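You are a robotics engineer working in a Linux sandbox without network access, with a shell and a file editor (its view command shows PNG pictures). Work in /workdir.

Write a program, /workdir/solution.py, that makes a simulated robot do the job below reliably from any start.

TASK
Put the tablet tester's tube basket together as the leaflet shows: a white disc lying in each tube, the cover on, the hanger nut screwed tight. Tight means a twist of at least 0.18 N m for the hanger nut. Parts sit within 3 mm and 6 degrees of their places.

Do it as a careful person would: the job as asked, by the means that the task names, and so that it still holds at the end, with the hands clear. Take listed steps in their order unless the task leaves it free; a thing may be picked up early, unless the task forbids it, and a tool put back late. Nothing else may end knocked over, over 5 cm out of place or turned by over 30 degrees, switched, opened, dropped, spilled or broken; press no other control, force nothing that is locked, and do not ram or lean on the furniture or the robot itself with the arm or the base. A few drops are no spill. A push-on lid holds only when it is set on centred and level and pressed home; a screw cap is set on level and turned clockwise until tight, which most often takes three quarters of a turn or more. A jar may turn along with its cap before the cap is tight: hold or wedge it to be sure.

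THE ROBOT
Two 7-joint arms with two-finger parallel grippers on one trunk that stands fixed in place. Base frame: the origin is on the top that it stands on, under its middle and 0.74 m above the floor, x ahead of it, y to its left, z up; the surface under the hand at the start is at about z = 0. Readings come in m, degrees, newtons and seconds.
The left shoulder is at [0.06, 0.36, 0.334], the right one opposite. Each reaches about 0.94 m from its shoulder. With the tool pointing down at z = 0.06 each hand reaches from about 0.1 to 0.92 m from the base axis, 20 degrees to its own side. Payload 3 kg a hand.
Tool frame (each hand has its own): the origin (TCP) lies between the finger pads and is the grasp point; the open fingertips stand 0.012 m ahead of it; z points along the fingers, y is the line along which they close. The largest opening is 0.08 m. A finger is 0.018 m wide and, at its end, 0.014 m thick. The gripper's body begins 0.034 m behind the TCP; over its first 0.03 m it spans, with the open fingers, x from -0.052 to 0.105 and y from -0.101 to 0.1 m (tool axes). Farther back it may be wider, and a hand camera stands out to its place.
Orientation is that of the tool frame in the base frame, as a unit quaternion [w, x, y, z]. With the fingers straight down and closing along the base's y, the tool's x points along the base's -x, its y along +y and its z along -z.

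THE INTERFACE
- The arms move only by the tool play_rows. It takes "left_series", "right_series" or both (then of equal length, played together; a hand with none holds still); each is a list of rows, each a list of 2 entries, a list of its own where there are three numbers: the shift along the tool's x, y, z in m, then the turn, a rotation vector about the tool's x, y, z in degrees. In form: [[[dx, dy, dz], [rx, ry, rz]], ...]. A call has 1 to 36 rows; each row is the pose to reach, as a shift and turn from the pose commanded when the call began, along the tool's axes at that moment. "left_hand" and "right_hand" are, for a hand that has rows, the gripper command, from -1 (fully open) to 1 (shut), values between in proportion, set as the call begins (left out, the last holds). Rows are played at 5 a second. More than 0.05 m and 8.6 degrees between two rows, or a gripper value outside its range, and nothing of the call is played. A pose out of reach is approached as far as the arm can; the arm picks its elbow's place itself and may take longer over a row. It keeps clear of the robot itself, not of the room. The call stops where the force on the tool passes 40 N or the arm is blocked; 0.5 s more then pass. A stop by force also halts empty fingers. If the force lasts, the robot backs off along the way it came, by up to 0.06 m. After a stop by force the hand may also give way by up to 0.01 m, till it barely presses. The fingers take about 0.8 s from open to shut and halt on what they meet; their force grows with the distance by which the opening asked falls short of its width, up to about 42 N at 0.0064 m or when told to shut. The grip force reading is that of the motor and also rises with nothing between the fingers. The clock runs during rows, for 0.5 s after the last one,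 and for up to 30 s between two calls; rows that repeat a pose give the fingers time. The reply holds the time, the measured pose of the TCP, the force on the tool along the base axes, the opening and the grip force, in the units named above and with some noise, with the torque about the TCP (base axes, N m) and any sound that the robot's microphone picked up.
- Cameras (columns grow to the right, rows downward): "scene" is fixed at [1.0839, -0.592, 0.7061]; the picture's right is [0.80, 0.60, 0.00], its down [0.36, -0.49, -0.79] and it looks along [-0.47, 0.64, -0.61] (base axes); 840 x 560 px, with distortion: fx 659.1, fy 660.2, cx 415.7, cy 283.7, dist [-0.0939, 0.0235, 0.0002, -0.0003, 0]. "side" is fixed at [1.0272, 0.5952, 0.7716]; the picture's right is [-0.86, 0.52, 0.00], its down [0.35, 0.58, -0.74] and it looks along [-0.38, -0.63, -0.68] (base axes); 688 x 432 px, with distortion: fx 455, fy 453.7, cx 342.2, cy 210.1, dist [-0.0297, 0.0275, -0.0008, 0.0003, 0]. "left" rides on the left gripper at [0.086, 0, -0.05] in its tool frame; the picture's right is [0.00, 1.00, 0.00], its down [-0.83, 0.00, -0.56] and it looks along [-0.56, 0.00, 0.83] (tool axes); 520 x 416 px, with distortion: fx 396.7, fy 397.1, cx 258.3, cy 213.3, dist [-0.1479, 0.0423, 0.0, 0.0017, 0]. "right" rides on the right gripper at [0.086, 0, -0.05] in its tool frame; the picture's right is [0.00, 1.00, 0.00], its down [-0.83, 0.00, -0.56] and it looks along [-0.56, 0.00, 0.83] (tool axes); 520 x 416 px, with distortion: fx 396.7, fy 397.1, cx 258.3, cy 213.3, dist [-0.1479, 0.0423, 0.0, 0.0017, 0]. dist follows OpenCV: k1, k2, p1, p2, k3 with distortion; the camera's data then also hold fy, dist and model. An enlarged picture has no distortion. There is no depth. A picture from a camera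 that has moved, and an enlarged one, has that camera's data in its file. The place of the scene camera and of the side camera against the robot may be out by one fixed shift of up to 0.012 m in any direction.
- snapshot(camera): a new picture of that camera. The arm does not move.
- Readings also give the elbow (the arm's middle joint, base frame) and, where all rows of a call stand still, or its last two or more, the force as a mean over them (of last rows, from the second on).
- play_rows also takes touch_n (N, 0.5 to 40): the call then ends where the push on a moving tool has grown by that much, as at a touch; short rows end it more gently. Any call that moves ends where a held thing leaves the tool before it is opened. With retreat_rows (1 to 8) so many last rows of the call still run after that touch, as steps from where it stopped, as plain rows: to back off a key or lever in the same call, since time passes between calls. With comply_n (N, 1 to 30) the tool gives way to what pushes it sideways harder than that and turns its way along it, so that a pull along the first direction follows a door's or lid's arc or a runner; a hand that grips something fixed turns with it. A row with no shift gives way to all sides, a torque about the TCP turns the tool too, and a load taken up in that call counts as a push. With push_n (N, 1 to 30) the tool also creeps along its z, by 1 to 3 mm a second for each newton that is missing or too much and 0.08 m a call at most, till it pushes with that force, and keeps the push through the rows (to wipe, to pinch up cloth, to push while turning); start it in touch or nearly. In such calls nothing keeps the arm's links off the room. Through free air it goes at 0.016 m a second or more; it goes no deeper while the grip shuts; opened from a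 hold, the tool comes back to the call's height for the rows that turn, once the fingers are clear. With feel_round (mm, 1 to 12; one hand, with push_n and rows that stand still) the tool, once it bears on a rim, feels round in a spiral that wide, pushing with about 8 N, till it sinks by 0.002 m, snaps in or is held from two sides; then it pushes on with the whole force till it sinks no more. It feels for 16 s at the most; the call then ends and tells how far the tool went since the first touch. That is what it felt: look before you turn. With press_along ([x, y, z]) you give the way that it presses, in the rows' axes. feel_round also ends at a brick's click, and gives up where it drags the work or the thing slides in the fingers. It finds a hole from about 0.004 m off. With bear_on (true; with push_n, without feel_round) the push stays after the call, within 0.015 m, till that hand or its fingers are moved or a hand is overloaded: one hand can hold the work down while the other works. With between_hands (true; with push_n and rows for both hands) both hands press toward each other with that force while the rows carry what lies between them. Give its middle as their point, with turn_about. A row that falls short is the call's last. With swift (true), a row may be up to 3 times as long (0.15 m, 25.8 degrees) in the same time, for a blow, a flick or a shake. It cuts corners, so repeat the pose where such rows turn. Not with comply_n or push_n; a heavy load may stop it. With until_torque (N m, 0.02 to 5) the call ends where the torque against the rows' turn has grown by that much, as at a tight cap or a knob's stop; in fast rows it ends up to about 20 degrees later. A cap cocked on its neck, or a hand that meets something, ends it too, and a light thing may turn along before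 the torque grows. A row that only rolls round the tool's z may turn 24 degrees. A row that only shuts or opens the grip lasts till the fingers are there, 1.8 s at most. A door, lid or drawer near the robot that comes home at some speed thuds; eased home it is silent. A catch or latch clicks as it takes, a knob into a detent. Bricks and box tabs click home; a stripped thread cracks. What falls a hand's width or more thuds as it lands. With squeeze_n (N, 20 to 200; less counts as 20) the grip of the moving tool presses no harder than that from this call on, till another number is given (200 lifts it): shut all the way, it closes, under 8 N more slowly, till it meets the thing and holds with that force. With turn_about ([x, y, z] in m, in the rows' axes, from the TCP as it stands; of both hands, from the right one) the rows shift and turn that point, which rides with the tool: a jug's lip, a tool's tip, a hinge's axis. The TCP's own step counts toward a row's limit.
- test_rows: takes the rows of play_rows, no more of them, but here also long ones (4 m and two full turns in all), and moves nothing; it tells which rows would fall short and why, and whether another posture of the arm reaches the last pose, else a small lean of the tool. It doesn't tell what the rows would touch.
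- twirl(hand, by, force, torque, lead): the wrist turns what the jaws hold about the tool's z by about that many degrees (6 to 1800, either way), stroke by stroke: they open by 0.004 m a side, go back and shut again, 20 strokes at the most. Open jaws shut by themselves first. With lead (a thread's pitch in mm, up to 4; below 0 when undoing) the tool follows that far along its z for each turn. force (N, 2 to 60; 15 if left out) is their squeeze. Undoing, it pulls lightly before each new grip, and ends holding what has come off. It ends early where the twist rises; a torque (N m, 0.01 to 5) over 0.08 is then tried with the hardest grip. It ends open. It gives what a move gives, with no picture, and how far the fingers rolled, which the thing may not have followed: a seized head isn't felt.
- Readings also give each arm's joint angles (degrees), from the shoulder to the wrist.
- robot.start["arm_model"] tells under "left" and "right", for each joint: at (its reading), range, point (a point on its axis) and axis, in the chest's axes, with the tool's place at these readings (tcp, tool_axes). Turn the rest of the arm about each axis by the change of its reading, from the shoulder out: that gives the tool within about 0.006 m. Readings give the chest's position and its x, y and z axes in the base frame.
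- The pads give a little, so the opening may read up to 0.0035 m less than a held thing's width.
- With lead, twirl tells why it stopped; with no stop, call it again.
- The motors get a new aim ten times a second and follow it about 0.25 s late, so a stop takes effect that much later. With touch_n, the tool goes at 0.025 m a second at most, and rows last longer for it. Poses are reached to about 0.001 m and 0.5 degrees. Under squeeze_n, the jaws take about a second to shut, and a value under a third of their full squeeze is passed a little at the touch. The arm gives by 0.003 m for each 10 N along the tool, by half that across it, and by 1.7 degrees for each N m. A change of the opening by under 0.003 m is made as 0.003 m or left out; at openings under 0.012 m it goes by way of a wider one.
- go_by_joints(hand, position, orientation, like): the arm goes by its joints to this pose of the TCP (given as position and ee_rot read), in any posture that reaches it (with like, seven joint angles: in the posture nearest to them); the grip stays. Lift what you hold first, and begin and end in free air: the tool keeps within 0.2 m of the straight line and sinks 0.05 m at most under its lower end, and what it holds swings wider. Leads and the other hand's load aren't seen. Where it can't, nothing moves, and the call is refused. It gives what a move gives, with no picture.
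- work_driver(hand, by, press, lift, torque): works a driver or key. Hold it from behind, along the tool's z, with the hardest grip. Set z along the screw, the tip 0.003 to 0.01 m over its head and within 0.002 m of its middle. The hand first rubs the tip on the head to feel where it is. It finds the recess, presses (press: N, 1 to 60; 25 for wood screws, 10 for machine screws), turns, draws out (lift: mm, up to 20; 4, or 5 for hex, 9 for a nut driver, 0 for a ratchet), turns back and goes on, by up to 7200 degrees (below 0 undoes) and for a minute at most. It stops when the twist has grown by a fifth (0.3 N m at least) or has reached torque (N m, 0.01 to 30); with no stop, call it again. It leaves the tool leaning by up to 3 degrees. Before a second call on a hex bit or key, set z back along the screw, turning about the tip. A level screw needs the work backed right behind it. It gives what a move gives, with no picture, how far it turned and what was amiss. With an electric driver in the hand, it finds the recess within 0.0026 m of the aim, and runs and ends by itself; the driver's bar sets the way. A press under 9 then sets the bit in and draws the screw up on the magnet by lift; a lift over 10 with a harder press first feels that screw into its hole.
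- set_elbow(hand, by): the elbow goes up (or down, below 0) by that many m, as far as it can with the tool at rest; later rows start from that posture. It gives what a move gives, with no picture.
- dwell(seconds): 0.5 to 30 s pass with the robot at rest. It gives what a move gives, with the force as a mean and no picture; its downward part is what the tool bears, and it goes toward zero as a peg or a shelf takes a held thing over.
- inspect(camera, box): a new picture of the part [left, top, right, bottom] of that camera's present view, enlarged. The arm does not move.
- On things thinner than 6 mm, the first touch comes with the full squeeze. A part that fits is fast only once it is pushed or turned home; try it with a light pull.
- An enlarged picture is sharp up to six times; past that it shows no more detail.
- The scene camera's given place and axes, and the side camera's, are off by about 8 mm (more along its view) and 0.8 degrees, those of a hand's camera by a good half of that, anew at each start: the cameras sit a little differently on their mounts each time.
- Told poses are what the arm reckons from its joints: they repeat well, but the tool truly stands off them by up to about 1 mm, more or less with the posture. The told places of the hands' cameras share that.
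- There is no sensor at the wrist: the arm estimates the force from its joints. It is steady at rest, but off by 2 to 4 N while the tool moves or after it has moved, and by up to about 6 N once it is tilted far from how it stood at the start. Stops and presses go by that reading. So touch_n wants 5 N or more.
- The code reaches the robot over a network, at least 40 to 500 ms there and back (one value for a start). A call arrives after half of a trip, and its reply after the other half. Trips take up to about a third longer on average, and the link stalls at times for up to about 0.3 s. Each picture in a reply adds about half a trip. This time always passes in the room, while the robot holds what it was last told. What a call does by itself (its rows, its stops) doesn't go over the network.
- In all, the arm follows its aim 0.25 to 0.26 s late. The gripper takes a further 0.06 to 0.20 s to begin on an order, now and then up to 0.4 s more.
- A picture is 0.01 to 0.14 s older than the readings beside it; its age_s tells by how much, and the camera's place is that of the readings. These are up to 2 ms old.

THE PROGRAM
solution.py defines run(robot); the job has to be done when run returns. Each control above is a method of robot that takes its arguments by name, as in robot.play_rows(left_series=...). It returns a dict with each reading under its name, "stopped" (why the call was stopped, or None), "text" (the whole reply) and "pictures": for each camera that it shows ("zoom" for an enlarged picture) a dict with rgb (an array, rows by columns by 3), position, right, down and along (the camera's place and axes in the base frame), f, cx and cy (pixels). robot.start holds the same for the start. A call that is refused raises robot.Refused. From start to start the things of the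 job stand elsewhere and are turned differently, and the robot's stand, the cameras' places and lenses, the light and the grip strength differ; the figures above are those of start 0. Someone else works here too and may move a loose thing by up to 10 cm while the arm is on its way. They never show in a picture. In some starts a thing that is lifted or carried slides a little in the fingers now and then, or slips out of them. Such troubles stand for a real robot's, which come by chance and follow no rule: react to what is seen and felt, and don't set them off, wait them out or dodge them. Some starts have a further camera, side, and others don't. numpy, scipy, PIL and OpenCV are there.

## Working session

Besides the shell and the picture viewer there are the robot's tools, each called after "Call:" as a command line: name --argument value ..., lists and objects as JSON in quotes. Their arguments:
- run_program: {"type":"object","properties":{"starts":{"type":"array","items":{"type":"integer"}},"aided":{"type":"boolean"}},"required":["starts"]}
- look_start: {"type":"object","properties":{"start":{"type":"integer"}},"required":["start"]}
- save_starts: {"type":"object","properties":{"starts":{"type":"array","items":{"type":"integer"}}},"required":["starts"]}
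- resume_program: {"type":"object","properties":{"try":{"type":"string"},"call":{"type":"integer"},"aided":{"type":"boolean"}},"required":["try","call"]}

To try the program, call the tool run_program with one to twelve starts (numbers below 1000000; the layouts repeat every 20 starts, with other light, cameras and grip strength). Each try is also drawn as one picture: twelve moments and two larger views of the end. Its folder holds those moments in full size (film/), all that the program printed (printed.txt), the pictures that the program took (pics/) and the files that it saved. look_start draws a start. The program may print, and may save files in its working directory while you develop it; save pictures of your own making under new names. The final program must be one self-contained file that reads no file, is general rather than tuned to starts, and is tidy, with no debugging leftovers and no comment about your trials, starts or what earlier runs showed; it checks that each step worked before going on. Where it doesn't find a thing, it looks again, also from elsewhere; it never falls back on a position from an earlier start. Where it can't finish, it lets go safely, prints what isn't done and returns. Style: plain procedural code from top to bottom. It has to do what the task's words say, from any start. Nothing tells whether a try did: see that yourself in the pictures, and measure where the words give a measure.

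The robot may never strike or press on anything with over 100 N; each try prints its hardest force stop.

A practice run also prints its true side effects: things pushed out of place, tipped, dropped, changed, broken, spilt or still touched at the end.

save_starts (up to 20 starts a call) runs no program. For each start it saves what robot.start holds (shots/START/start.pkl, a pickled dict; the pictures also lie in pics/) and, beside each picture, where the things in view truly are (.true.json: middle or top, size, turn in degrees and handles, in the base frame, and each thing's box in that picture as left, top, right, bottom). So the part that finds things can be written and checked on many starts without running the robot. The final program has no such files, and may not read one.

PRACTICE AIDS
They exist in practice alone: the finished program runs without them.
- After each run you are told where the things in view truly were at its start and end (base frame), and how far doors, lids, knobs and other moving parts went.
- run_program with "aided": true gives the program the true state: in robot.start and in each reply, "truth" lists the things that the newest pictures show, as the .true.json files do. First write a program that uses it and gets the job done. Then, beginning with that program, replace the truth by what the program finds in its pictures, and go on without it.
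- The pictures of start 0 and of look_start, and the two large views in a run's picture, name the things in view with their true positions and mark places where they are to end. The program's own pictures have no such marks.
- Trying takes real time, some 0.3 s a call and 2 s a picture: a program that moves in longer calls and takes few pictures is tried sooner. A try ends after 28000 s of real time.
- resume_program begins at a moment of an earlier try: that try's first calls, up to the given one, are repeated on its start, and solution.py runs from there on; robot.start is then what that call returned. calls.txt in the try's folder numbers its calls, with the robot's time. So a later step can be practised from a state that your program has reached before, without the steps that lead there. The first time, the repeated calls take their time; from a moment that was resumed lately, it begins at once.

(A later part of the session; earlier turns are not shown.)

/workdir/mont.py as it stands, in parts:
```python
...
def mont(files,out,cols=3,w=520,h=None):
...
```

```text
right_wrist_torque: [-0.06, -0.03, -0.14]
right_grip_width: 0.0802
right_finger_force: 0.1
right_joint angles: [-7.2, -27.5, -18.5, 140.7, -9.3, 65.8, -19.9]
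right_elbow: [-0.0191, -0.3761, 0.6498]
left joints allow a turn about the tool's z of: [230.0, -110.0]
chest position: [0.0, 0.0001, 0.334]
chest axes: [[1.0, 0.0, 0.0], [0.0, 1.0, 0.0], [0.0, 0.0, 1.0]]
SHORT right [ 0.69320602 -0.0705      0.32963442] [ 0.   34.15  0.  ] t: 82.8
left_position: [0.4202, 0.5505, 0.3584]
left_ee_rot: [-0.001, 0.002, 1.0, -0.003]
left_ft_force: [0.5, -1.9, 0.3]
left_wrist_torque: [0.31, 0.04, -0.08]
left_grip_width: 0.0802
left_finger_force: 0.1
left_joint angles: [-14.5, -26.2, -12.2, 140.8, -5.6, 65.2, -23.3]
left_elbow: [-0.0101, 0.36, 0.6533]
right_position: [0.6908, -0.221, 0.329]
right_ee_rot: [-0.294, 0.001, 0.956, 0.0]
right_ft_force: [-0.6, 1.3, 0.3]
right_wrist_torque: [-0.06, 0.1, -0.21]
right_grip_width: 0.0802
right_finger_force: 0.0
right_joint angles: [4.9, 58.1, 17.3, 27.9, -5.4, 128.2, 16.6]
right_elbow: [0.3669, -0.3092, 0.4339]
right hand out of reach, approached as far as the arm can: row 1 (row 1: the arm is stretched; short by 0.023 m and 0.0 degrees)
right joints allow a turn about the tool's z of: [110.0, -230.0]
chest position: [0.0, 0.0001, 0.334]
chest axes: [[1.0, 0.0, 0.0], [0.0, 1.0, 0.0], [0.0, 0.0, 1.0]]
SHORT right [ 0.69169253 -0.0735      0.22675167] [ 0. 34.  0.] t: 120.6
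left_position: [0.4202, 0.5505, 0.3584]
left_ee_rot: [-0.001, 0.002, 1.0, -0.003]
left_ft_force: [0.7, -2.4, 0.4]
left_wrist_torque: [0.41, 0.06, -0.05]
left_grip_width: 0.0802
left_finger_force: 0.0
left_joint angles: [-14.5, -26.2, -12.2, 140.8, -5.6, 65.2, -23.3]
left_elbow: [-0.0102, 0.3599, 0.6529]
right_position: [0.6832, -0.0766, 0.2261]
right_ee_rot: [-0.271, -0.031, 0.962, -0.009]
right_ft_force: [-1.3, 0.7, 0.5]
right_wrist_torque: [-0.03, 0.18, -0.16]
right_grip_width: 0.0802
right_finger_force: 0.1
right_joint angles: [18.5, 68.1, 10.4, 24.2, 1.5, 117.8, 21.6]
right_elbow: [0.362, -0.243, 0.3774]
right hand out of reach, approached as far as the arm can: row 8 (row 8: the arm is stretched; short by 0.009 m and 4.0 degrees)
right joints allow a turn about the tool's z of: [100.0, -230.0]
chest position: [0.0, 0.0001, 0.334]
chest axes: [[1.0, 0.0, 0.0], [0.0, 1.0, 0.0], [0.0, 0.0, 1.0]]

start 12: the program ran to its end; ended at 214 s after 107 calls; force stops 0; side effects: none; picture: runs/004_start12/film.png
truly, at the start (base frame, m): basket base middle [0.565, 0.025, 0.063], turned 90.0 degrees; basket spacer middle [0.689, 0.011, 0.027], turned 24.0 degrees; basket guide plate middle [0.688, 0.143, 0.019], turned 92.0 degrees; basket tube middle [0.493, -0.298, 0.048], turned -113.0 degrees; basket disc middle [0.478, 0.15, 0.014], turned -12.0 degrees; basket tube middle [0.587, -0.198, 0.048], turned 90.0 degrees; basket disc middle [0.605, 0.113, 0.014], turned 117.0 degrees; basket tube middle [0.493, -0.199, 0.048], turned 55.0 degrees; basket disc middle [0.439, -0.027, 0.01], turned -2.0 degrees; basket tube middle [0.574, -0.334, 0.048], turned -102.0 degrees; basket disc middle [0.743, 0.321, 0.005], turned -168.0 degrees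; basket tube middle [0.721, -0.078, 0.048], turned -179.0 degrees; basket disc middle [0.54, 0.411, 0.01], turned -166.0 degrees; basket tube middle [0.707, -0.201, 0.048], turned -54.0 degrees; basket disc middle [0.685, 0.307, 0.014], turned 165.0 degrees; basket cover middle [0.453, 0.275, 0.016], turned 50.0 degrees
truly, at the end (base frame, m): basket base middle [0.565, 0.025, 0.063], turned 90.0 degrees; basket spacer middle [0.689, 0.011, 0.027], turned 24.0 degrees; basket guide plate middle [0.688, 0.143, 0.019], turned 92.0 degrees; basket tube middle [0.493, -0.298, 0.048], turned -113.0 degrees; basket disc middle [0.478, 0.15, 0.014], turned -12.0 degrees; basket tube middle [0.587, -0.198, 0.048], turned 90.0 degrees; basket disc middle [0.605, 0.113, 0.014], turned 117.0 degrees; basket tube middle [0.493, -0.199, 0.048], turned 55.0 degrees; basket disc middle [0.439, -0.027, 0.01], turned -2.0 degrees; basket tube middle [0.574, -0.334, 0.048], turned -102.0 degrees; basket disc middle [0.743, 0.321, 0.005], turned -168.0 degrees; basket tube middle [0.721, -0.078, 0.048], turned -179.0 degrees; basket disc middle [0.54, 0.411, 0.01], turned -166.0 degrees; basket tube middle [0.707, -0.201, 0.048], turned -54.0 degrees; basket disc middle [0.685, 0.307, 0.014], turned 165.0 degrees; basket cover middle [0.453, 0.275, 0.016], turned 50.0 degrees
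e arm can: row 6 (row 6: the arm is stretched; short by 0.01 m and 5.0 degrees)
right_position: [0.4201, -0.5501, 0.3603]
right_ee_rot: [0.0, 0.0, 1.0, 0.0]
right_ft_force: [0.2, 0.9, -0.3]
right_wrist_torque: [-0.24, 0.05, 0.09]
right_grip_width: 0.0799
right_finger_force: 0.1
right_joint angles: [-5.4, -27.7, -20.1, 140.6, -10.1, 65.9, -19.3]
right_elbow: [-0.0199, -0.3808, 0.6501]
left joints allow a turn about the tool's z of: [230.0, -110.0]
chest position: [-0.0, -0.0001, 0.3339]
chest axes: [[1.0, 0.0, 0.0], [0.0, 1.0, 0.0], [0.0, 0.0, 1.0]]
SHORT right [ 0.69320602 -0.0705      0.32963442] [ 0.   34.15  0.  ] t: 132.6
left_position: [0.42, 0.5501, 0.36]
left_ee_rot: [0.0, 0.0, 1.0, 0.0]
left_ft_force: [-1.6, 1.2, 1.2]
left_wrist_torque: [-0.27, -0.06, 0.13]
left_grip_width: 0.0799
left_finger_force: 0.1
left_joint angles: [12.2, -32.2, -35.3, 140.1, -19.4, 68.3, -11.3]
left_elbow: [-0.0391, 0.4301, 0.637]
right_position: [0.691, -0.2207, 0.329]
right_ee_rot: [-0.293, -0.001, 0.956, 0.0]
right_ft_force: [0.1, 1.4, -0.8]
right_wrist_torque: [-0.18, -0.14, 0.07]
right_grip_width: 0.0799
right_finger_force: 0.0
right_joint angles: [8.8, 58.3, 4.4, 26.3, 3.9, 128.9, 13.6]
right_elbow: [0.367, -0.3061, 0.4302]
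right hand out of reach, approached as far as the arm can: row 1 (row 1: the arm is stretched; short by 0.024 m and 0.0 degrees)
right joints allow a turn about the tool's z of: [110.0, -230.0]
chest position: [-0.0, -0.0001, 0.3339]
chest axes: [[1.0, 0.0, 0.0], [0.0, 1.0, 0.0], [0.0, 0.0, 1.0]]
SHORT right [0.73169253 0.0105     0.22675167] [ 0. 34.  0.] t: 167.5
left_position: [0.4201, 0.55, 0.36]
left_ee_rot: [0.0, 0.0, 1.0, 0.0]
left_ft_force: [-2.4, 0.0, 0.5]
left_wrist_torque: [0.03, -0.27, 0.23]
left_grip_width: 0.0799
left_finger_force: 0.0
left_joint angles: [12.2, -32.2, -35.3, 140.1, -19.4, 68.2, -11.3]
left_elbow: [-0.0391, 0.4301, 0.637]
right_position: [0.6887, -0.0061, 0.2266]
right_ee_rot: [-0.171, -0.196, 0.965, -0.035]
right_ft_force: [0.1, 0.5, -1.6]
right_wrist_torque: [-0.14, -0.05, 0.07]
right_grip_width: 0.0799
right_finger_force: 0.1
right_joint angles: [26.8, 64.3, 6.2, 30.1, -3.1, 105.8, 7.2]
right_elbow: [0.342, -0.208, 0.3971]
right hand out of reach, approached as far as the arm can: row 4 (row 4: the arm is stretched; short by 0.007 m and 4.0 degrees)
right joints allow a turn about the tool's z of: [110.0, -220.0]
chest position: [-0.0, -0.0001, 0.3339]
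chest axes: [[1.0, 0.0, 0.0], [0.0, 1.0, 0.0], [0.0, 0.0, 1.0]]

start 13: the program ran to its end; ended at 160 s after 102 calls; force stops 0; side effects: none; picture: runs/004_start13/film.png
truly, at the start (base frame, m): basket base middle [0.604, -0.049, 0.063], turned 83.0 degrees; basket spacer middle [0.513, -0.112, 0.027], turned 149.0 degrees; basket guide plate middle [0.579, 0.102, 0.019], turned 93.0 degrees; basket tube middle [0.654, -0.382, 0.048], turned 64.0 degrees; basket disc middle [0.43, 0.005, 0.014], turned -172.0 degrees; basket tube middle [0.438, -0.27, 0.048], turned -125.0 degrees; basket disc middle [0.651, 0.311, 0.014], turned -136.0 degrees; basket tube middle [0.646, -0.27, 0.048], turned -112.0 degrees; basket disc middle [0.575, 0.176, 0.014], turned -161.0 degrees; basket tube middle [0.475, -0.353, 0.048], turned 126.0 degrees; basket disc middle [0.437, 0.264, 0.014], turned 74.0 degrees; basket tube middle [0.357, -0.135, 0.02], turned 80.0 degrees; basket disc middle [0.654, 0.18, 0.014], turned -108.0 degrees; basket tube middle [0.411, -0.044, 0.048], turned 127.0 degrees; basket disc middle [0.583, 0.293, 0.014], turned 75.0 degrees; basket cover middle [0.435, 0.113, 0.016], turned -37.0 degrees
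truly, at the end (base frame, m): basket base middle [0.604, -0.049, 0.063], turned 83.0 degrees; basket spacer middle [0.513, -0.112, 0.027], turned 149.0 degrees; basket guide plate middle [0.579, 0.102, 0.019], turned 93.0 degrees; basket tube middle [0.654, -0.382, 0.048], turned 64.0 degrees; basket disc middle [0.43, 0.005, 0.014], turned -172.0 degrees; basket tube middle [0.438, -0.27, 0.048], turned -125.0 degrees; basket disc middle [0.651, 0.311, 0.014], turned -136.0 degrees; basket tube middle [0.646, -0.27, 0.048], turned -112.0 degrees; basket disc middle [0.575, 0.176, 0.014], turned -161.0 degrees; basket tube middle [0.475, -0.353, 0.048], turned 126.0 degrees; basket disc middle [0.437, 0.264, 0.014], turned 74.0 degrees; basket tube middle [0.357, -0.135, 0.02], turned 80.0 degrees; basket disc middle [0.654, 0.18, 0.014], turned -108.0 degrees; basket tube middle [0.411, -0.044, 0.048], turned 127.0 degrees; basket disc middle [0.583, 0.293, 0.014], turned 75.0 degrees; basket cover middle [0.435, 0.113, 0.016], turned -37.0 degrees
SHORT left [0.69320602 0.0695     0.32963442] [ 0.   34.15  0.  ] t: 15.6
left_position: [0.691, 0.2198, 0.3292]
left_ee_rot: [-0.293, 0.0, 0.956, 0.001]
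left_ft_force: [2.0, -1.1, 2.3]
left_wrist_torque: [0.04, 0.07, -0.15]
left_grip_width: 0.0799
left_finger_force: 0.1
left_joint angles: [10.4, 57.3, -1.0, 28.1, 7.8, 128.1, 12.6]
left_elbow: [0.366, 0.305, 0.4361]
left hand out of reach, approached as far as the arm can: row 1 (row 1: the arm is stretched; short by 0.024 m and 0.0 degrees)
right_position: [0.42, -0.5497, 0.3603]
right_ee_rot: [0.0, 0.0, 1.0, 0.0]
right_ft_force: [-0.1, 0.5, 0.2]
right_wrist_torque: [0.07, -0.06, -0.03]
right_grip_width: 0.0799
right_finger_force: 0.1
right_joint angles: [-7.7, -27.4, -18.1, 140.7, -9.0, 65.8, -20.1]
right_elbow: [-0.0179, -0.3753, 0.6511]
left joints allow a turn about the tool's z of: [230.0, -110.0]
chest position: [-0.0002, 0.0001, 0.3337]
chest axes: [[1.0, 0.0, 0.0], [0.0, 1.0, 0.0], [0.0, 0.0, 1.0]]
SHORT right [ 0.69320602 -0.0705      0.32963442] [ 0.   34.15  0.  ] t: 83.9
left_position: [0.4192, 0.5502, 0.3594]
left_ee_rot: [0.001, -0.002, 1.0, 0.001]
left_ft_force: [1.9, 1.8, -0.1]
left_wrist_torque: [-0.16, 0.15, 0.01]
left_grip_width: 0.0799
left_finger_force: 0.1
left_joint angles: [-14.8, -26.6, -11.8, 141.0, -5.8, 65.1, -22.8]
left_elbow: [-0.0111, 0.359, 0.653]
right_position: [0.691, -0.221, 0.3287]
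right_ee_rot: [-0.294, 0.0, 0.956, 0.001]
right_ft_force: [0.3, 0.9, -0.7]
right_wrist_torque: [0.19, -0.05, -0.04]
right_grip_width: 0.0799
right_finger_force: 0.0
right_joint angles: [9.1, 58.7, 3.0, 25.6, 5.0, 129.2, 13.5]
right_elbow: [0.3681, -0.306, 0.4281]
right hand out of reach, approached as far as the arm can: row 1 (row 1: the arm is stretched; short by 0.024 m and 0.0 degrees)
right joints allow a turn about the tool's z of: [110.0, -230.0]
chest position: [-0.0002, 0.0001, 0.3337]
chest axes: [[1.0, 0.0, 0.0], [0.0, 1.0, 0.0], [0.0, 0.0, 1.0]]

start 14: the program ran to its end; ended at 146 s after 100 calls; force stops 0; side effects: none; picture: runs/004_start14/film.png
truly, at the start (base frame, m): basket base middle [0.496, -0.03, 0.063], turned -102.0 degrees; basket spacer middle [0.603, -0.094, 0.027], turned -54.0 degrees; basket guide plate middle [0.722, 0.345, 0.019], turned 27.0 degrees; basket tube middle [0.554, -0.363, 0.048], turned -30.0 degrees; basket disc middle [0.696, -0.039, 0.014], turned 25.0 degrees; basket tube middle [0.668, -0.272, 0.048], turned 135.0 degrees; basket disc middle [0.566, 0.319, 0.014], turned -163.0 degrees; basket tube middle [0.449, -0.275, 0.048], turned 74.0 degrees; basket disc middle [0.712, 0.098, 0.014], turned 103.0 degrees; basket tube middle [0.491, -0.394, 0.048], turned 21.0 degrees; basket disc middle [0.558, 0.081, 0.014], turned -67.0 degrees; basket tube middle [0.458, -0.204, 0.048], turned 171.0 degrees; basket disc middle [0.732, 0.16, 0.01], turned -91.0 degrees; basket tube middle [0.703, -0.091, 0.048], turned -118.0 degrees; basket disc middle [0.501, 0.273, 0.014], turned 0.0 degrees; basket cover middle [0.44, 0.098, 0.015], turned -5.0 degrees
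truly, at the end (base frame, m): basket base middle [0.496, -0.03, 0.063], turned -102.0 degrees; basket spacer middle [0.603, -0.094, 0.027], turned -54.0 degrees; basket guide plate middle [0.722, 0.345, 0.019], turned 27.0 degrees; basket tube middle [0.554, -0.363, 0.048], turned -30.0 degrees; basket disc middle [0.696, -0.039, 0.014], turned 25.0 degrees; basket tube middle [0.668, -0.272, 0.048], turned 135.0 degrees; basket disc middle [0.566, 0.319, 0.014], turned -163.0 degrees; basket tube middle [0.449, -0.275, 0.048], turned 74.0 degrees; basket disc middle [0.712, 0.098, 0.014], turned 103.0 degrees; basket tube middle [0.491, -0.394, 0.048], turned 21.0 degrees; basket disc middle [0.558, 0.081, 0.014], turned -67.0 degrees; basket tube middle [0.458, -0.204, 0.048], turned 171.0 degrees; basket disc middle [0.732, 0.16, 0.01], turned -91.0 degrees; basket tube middle [0.703, -0.091, 0.048], turned -118.0 degrees; basket disc middle [0.501, 0.273, 0.014], turned 0.0 degrees; basket cover middle [0.44, 0.098, 0.015], turned -5.0 degrees
.956, 0.0]
right_ft_force: [0.5, -1.5, -0.7]
right_wrist_torque: [0.12, -0.21, -0.37]
right_grip_width: 0.0801
right_finger_force: 0.0
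right_joint angles: [7.9, 58.7, 7.3, 25.8, 1.8, 129.0, 14.4]
right_elbow: [0.368, -0.307, 0.428]
right hand out of reach, approached as far as the arm can: row 1 (row 1: the arm is stretched; short by 0.023 m and 0.0 degrees)
right joints allow a turn about the tool's z of: [110.0, -230.0]
chest position: [0.0001, -0.0, 0.3341]
chest axes: [[1.0, 0.0, 0.0], [0.0, 1.0, 0.0], [0.0, 0.0, 1.0]]
SHORT right [ 0.67348065 -0.03780376  0.22175167] [ 0. 34.  0.] t: 115.5
left_position: [0.4193, 0.5491, 0.3612]
left_ee_rot: [0.001, -0.001, 1.0, 0.002]
left_ft_force: [0.6, -0.4, 0.2]
left_wrist_torque: [-0.13, 0.37, 0.07]
left_grip_width: 0.0801
left_finger_force: 0.0
left_joint angles: [-19.5, -26.5, -7.4, 141.0, -3.8, 65.2, -24.5]
left_elbow: [-0.0071, 0.347, 0.6532]
right_position: [0.6675, -0.0404, 0.2217]
right_ee_rot: [-0.277, -0.023, 0.96, -0.006]
right_ft_force: [2.5, -0.5, -0.6]
right_wrist_torque: [-0.05, 0.13, -0.3]
right_grip_width: 0.0801
right_finger_force: 0.0
right_joint angles: [21.8, 69.8, 8.3, 21.8, 5.4, 118.2, 25.3]
right_elbow: [0.357, -0.2279, 0.3669]
right hand out of reach, approached as far as the arm can: row 8 (row 8: the arm is stretched; short by 0.007 m and 3.0 degrees)
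right joints allow a turn about the tool's z of: [90.0, -240.0]
chest position: [0.0001, -0.0, 0.3341]
chest axes: [[1.0, 0.0, 0.0], [0.0, 1.0, 0.0], [0.0, 0.0, 1.0]]
SHORT right [ 0.73869253 -0.0395      0.21375167] [ 0. 34.  0.] t: 123.7
left_position: [0.4193, 0.5491, 0.3612]
left_ee_rot: [0.001, -0.001, 1.0, 0.002]
left_ft_force: [-0.2, -0.9, 0.2]
left_wrist_torque: [-0.08, 0.13, 0.08]
left_grip_width: 0.0801
left_finger_force: 0.1
left_joint angles: [-19.5, -26.5, -7.4, 141.0, -3.8, 65.2, -24.5]
left_elbow: [-0.0071, 0.347, 0.6532]
right_position: [0.7031, -0.0517, 0.2127]
right_ee_rot: [-0.195, -0.162, 0.967, -0.032]
right_ft_force: [1.7, 0.0, -0.6]
right_wrist_torque: [-0.09, 0.01, -0.29]
right_grip_width: 0.0801
right_finger_force: 0.1
right_joint angles: [22.6, 64.9, 7.2, 31.0, -3.6, 106.9, 7.5]
right_elbow: [0.3518, -0.2271, 0.394]
right hand out of reach, approached as far as the arm can: row 5 (row 5: the arm is stretched; short by 0.01 m and 6.0 degrees)
right joints allow a turn about the tool's z of: [110.0, -220.0]
chest position: [0.0001, -0.0, 0.3341]
chest axes: [[1.0, -0.0001, 0.0], [0.0001, 1.0, 0.0], [0.0, 0.0, 1.0]]

start 17: the program ran to its end; ended at 163 s after 100 calls; force stops 0; side effects: none; picture: runs/004_start17/film.png
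truly, at the start (base frame, m): basket base middle [0.565, -0.06, 0.063], turned -95.0 degrees; basket spacer middle [0.638, -0.061, 0.027], turned 87.0 degrees; basket guide plate middle [0.648, 0.043, 0.019], turned 84.0 degrees; basket tube middle [0.677, -0.44, 0.048], turned -42.0 degrees; basket disc middle [0.659, 0.212, 0.014], turned -174.0 degrees; basket tube middle [0.471, -0.291, 0.048], turned 180.0 degrees; basket disc middle [0.577, 0.263, 0.014], turned -85.0 degrees; basket tube middle [0.662, -0.265, 0.048], turned -36.0 degrees; basket disc middle [0.587, 0.199, 0.014], turned 30.0 degrees; basket tube middle [0.58, -0.405, 0.048], turned 128.0 degrees; basket disc middle [0.708, 0.2, 0.014], turned -19.0 degrees; basket tube middle [0.546, -0.269, 0.048], turned -151.0 degrees; basket disc middle [0.439, -0.02, 0.01], turned 13.0 degrees; basket tube middle [0.766, -0.101, 0.013], turned 78.0 degrees; basket disc middle [0.496, 0.167, 0.014], turned -153.0 degrees; basket cover middle [0.519, 0.057, 0.016], turned 84.0 degrees
truly, at the end (base frame, m): basket base middle [0.565, -0.06, 0.063], turned -95.0 degrees; basket spacer middle [0.638, -0.061, 0.027], turned 87.0 degrees; basket guide plate middle [0.648, 0.043, 0.019], turned 84.0 degrees; basket tube middle [0.677, -0.44, 0.048], turned -42.0 degrees; basket disc middle [0.659, 0.212, 0.014], turned -174.0 degrees; basket tube middle [0.471, -0.291, 0.048], turned 180.0 degrees; basket disc middle [0.577, 0.263, 0.014], turned -85.0 degrees; basket tube middle [0.662, -0.265, 0.048], turned -36.0 degrees; basket disc middle [0.587, 0.199, 0.014], turned 30.0 degrees; basket tube middle [0.58, -0.405, 0.048], turned 128.0 degrees; basket disc middle [0.708, 0.2, 0.014], turned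 -19.0 degrees; basket tube middle [0.546, -0.269, 0.048], turned -151.0 degrees; basket disc middle [0.439, -0.02, 0.01], turned 13.0 degrees; basket tube middle [0.766, -0.101, 0.013], turned 78.0 degrees; basket disc middle [0.496, 0.167, 0.014], turned -153.0 degrees; basket cover middle [0.519, 0.057, 0.016], turned 84.0 degrees
56, 0.001]
right_ft_force: [1.0, 1.0, 0.4]
right_wrist_torque: [-0.1, -0.16, 0.09]
right_grip_width: 0.0801
right_finger_force: 0.0
right_joint angles: [8.6, 57.6, 4.7, 27.5, 3.9, 128.3, 13.8]
right_elbow: [0.3661, -0.3072, 0.4341]
right hand out of reach, approached as far as the arm can: row 1 (row 1: the arm is stretched; short by 0.023 m and 0.0 degrees)
right joints allow a turn about the tool's z of: [110.0, -230.0]
chest position: [-0.0001, -0.0001, 0.334]
chest axes: [[1.0, 0.0, 0.0], [0.0, 1.0, 0.0], [0.0, 0.0, 1.0]]
SHORT right [ 0.68069253 -0.0615      0.22675167] [ 0. 34.  0.] t: 127.8
left_position: [0.4191, 0.5496, 0.359]
left_ee_rot: [0.0, 0.001, 1.0, -0.001]
left_ft_force: [0.5, -1.0, 1.1]
left_wrist_torque: [-0.05, 0.17, 0.05]
left_grip_width: 0.0801
left_finger_force: 0.2
left_joint angles: [16.6, -34.2, -39.0, 140.2, -22.1, 69.1, -9.1]
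left_elbow: [-0.0439, 0.445, 0.6321]
right_position: [0.6753, -0.0642, 0.2272]
right_ee_rot: [-0.279, -0.021, 0.96, -0.009]
right_ft_force: [-0.3, 0.7, 0.2]
right_wrist_torque: [-0.07, -0.2, -0.05]
right_grip_width: 0.0801
right_finger_force: 0.0
right_joint angles: [21.6, 66.2, 1.2, 27.2, 10.3, 117.2, 22.2]
right_elbow: [0.3589, -0.2392, 0.386]
right hand out of reach, approached as far as the arm can: row 8 (row 8: the arm is stretched; short by 0.005 m and 3.0 degrees)
right joints allow a turn about the tool's z of: [100.0, -230.0]
chest position: [-0.0001, -0.0001, 0.334]
chest axes: [[1.0, 0.0, 0.0], [0.0, 1.0, 0.0], [0.0, 0.0, 1.0]]
SHORT right [ 0.80869253 -0.1015      0.21275167] [ 0. 34.  0.] t: 137.2
left_position: [0.4191, 0.5496, 0.359]
left_ee_rot: [0.0, 0.001, 1.0, -0.001]
left_ft_force: [0.2, -0.5, 0.9]
left_wrist_torque: [-0.08, 0.09, -0.05]
left_grip_width: 0.0801
left_finger_force: 0.0
left_joint angles: [16.5, -34.1, -39.0, 140.2, -22.1, 69.1, -9.1]
left_elbow: [-0.0439, 0.445, 0.6321]
right_position: [0.7558, -0.1199, 0.211]
right_ee_rot: [-0.145, -0.237, 0.96, -0.033]
right_ft_force: [-1.0, -0.2, -0.5]
right_wrist_torque: [-0.03, -0.24, 0.01]
right_grip_width: 0.0801
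right_finger_force: 0.1
right_joint angles: [20.5, 67.8, -3.2, 26.0, 0.7, 103.3, -8.8]
right_elbow: [0.365, -0.2511, 0.3771]
right hand out of reach, approached as far as the arm can: row 3 (row 3: the arm is stretched; short by 0.004 m and 2.0 degrees)
right joints allow a turn about the tool's z of: [130.0, -200.0]
chest position: [-0.0001, -0.0001, 0.334]
chest axes: [[1.0, 0.0, 0.0], [0.0, 1.0, 0.0], [0.0, 0.0, 1.0]]
```

```bash
cd /workdir; ls runs; ls runs/*start17; grep -c SHORT runs/*/printed.txt; df -h . | tail -1
```

```text
002_start9
003_start0
004_start0
004_start1
004_start12
004_start13
004_start14
004_start17
004_start2
004_start3
004_start4
004_start6
004_start7
004_start8
calls.txt
data.pkl
film
film.png
pics
printed.txt
solution.py
runs/002_start9/printed.txt:0
runs/003_start0/printed.txt:0
runs/004_start0/printed.txt:4
runs/004_start1/printed.txt:4
runs/004_start12/printed.txt:5
runs/004_start13/printed.txt:2
runs/004_start14/printed.txt:6
runs/004_start17/printed.txt:5
runs/004_start2/printed.txt:5
runs/004_start3/printed.txt:5
runs/004_start4/printed.txt:3
runs/004_start6/printed.txt:5
runs/004_start7/printed.txt:5
runs/004_start8/printed.txt:3
/dev/vda        252G  1.9G   80G   3% /
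```

```bash
cd /workdir
cat > dat.py <<'EOF'
import pickle,cv2,numpy as np,glob
STARTS=[0,1,2,3,4,6,7,8,12,13,14,17]
def load(s,run='004'):
    d=pickle.load(open(f'runs/{run}_start{s}/data.pkl','rb'))
    for v in d['views']: v['rgb']=cv2.imdecode(np.frombuffer(v['png'],np.uint8),1)
    return d
EOF
python3 -c "
from dat import *; from mont import mont
ims=[]
for s in (1,4,13,7):
    d=load(s)
    for v in d['views']:
        if v['tag']!='survey' and v['tag']!='base' and v['tag'][0] in('nut',): ims.append(v['rgb'][...,::-1])
for s in (1,4,13):
    d=load(s)
    t=[v['rgb'][...,::-1] for v in d['views'] if v['tag'][0]=='tube']; ims+=t[:12:3]
mont(ims,'v/a.png',6,280)
ims=[]
for s in (1,4,7):
    d=load(s); t=[v['rgb'][...,::-1] for v in d['views'] if v['tag']=='survey']; ims+=[t[i] for i in (0,2,9,11)]
mont(ims,'v/b.png',4,420)
"
```

```text
(no output)
```

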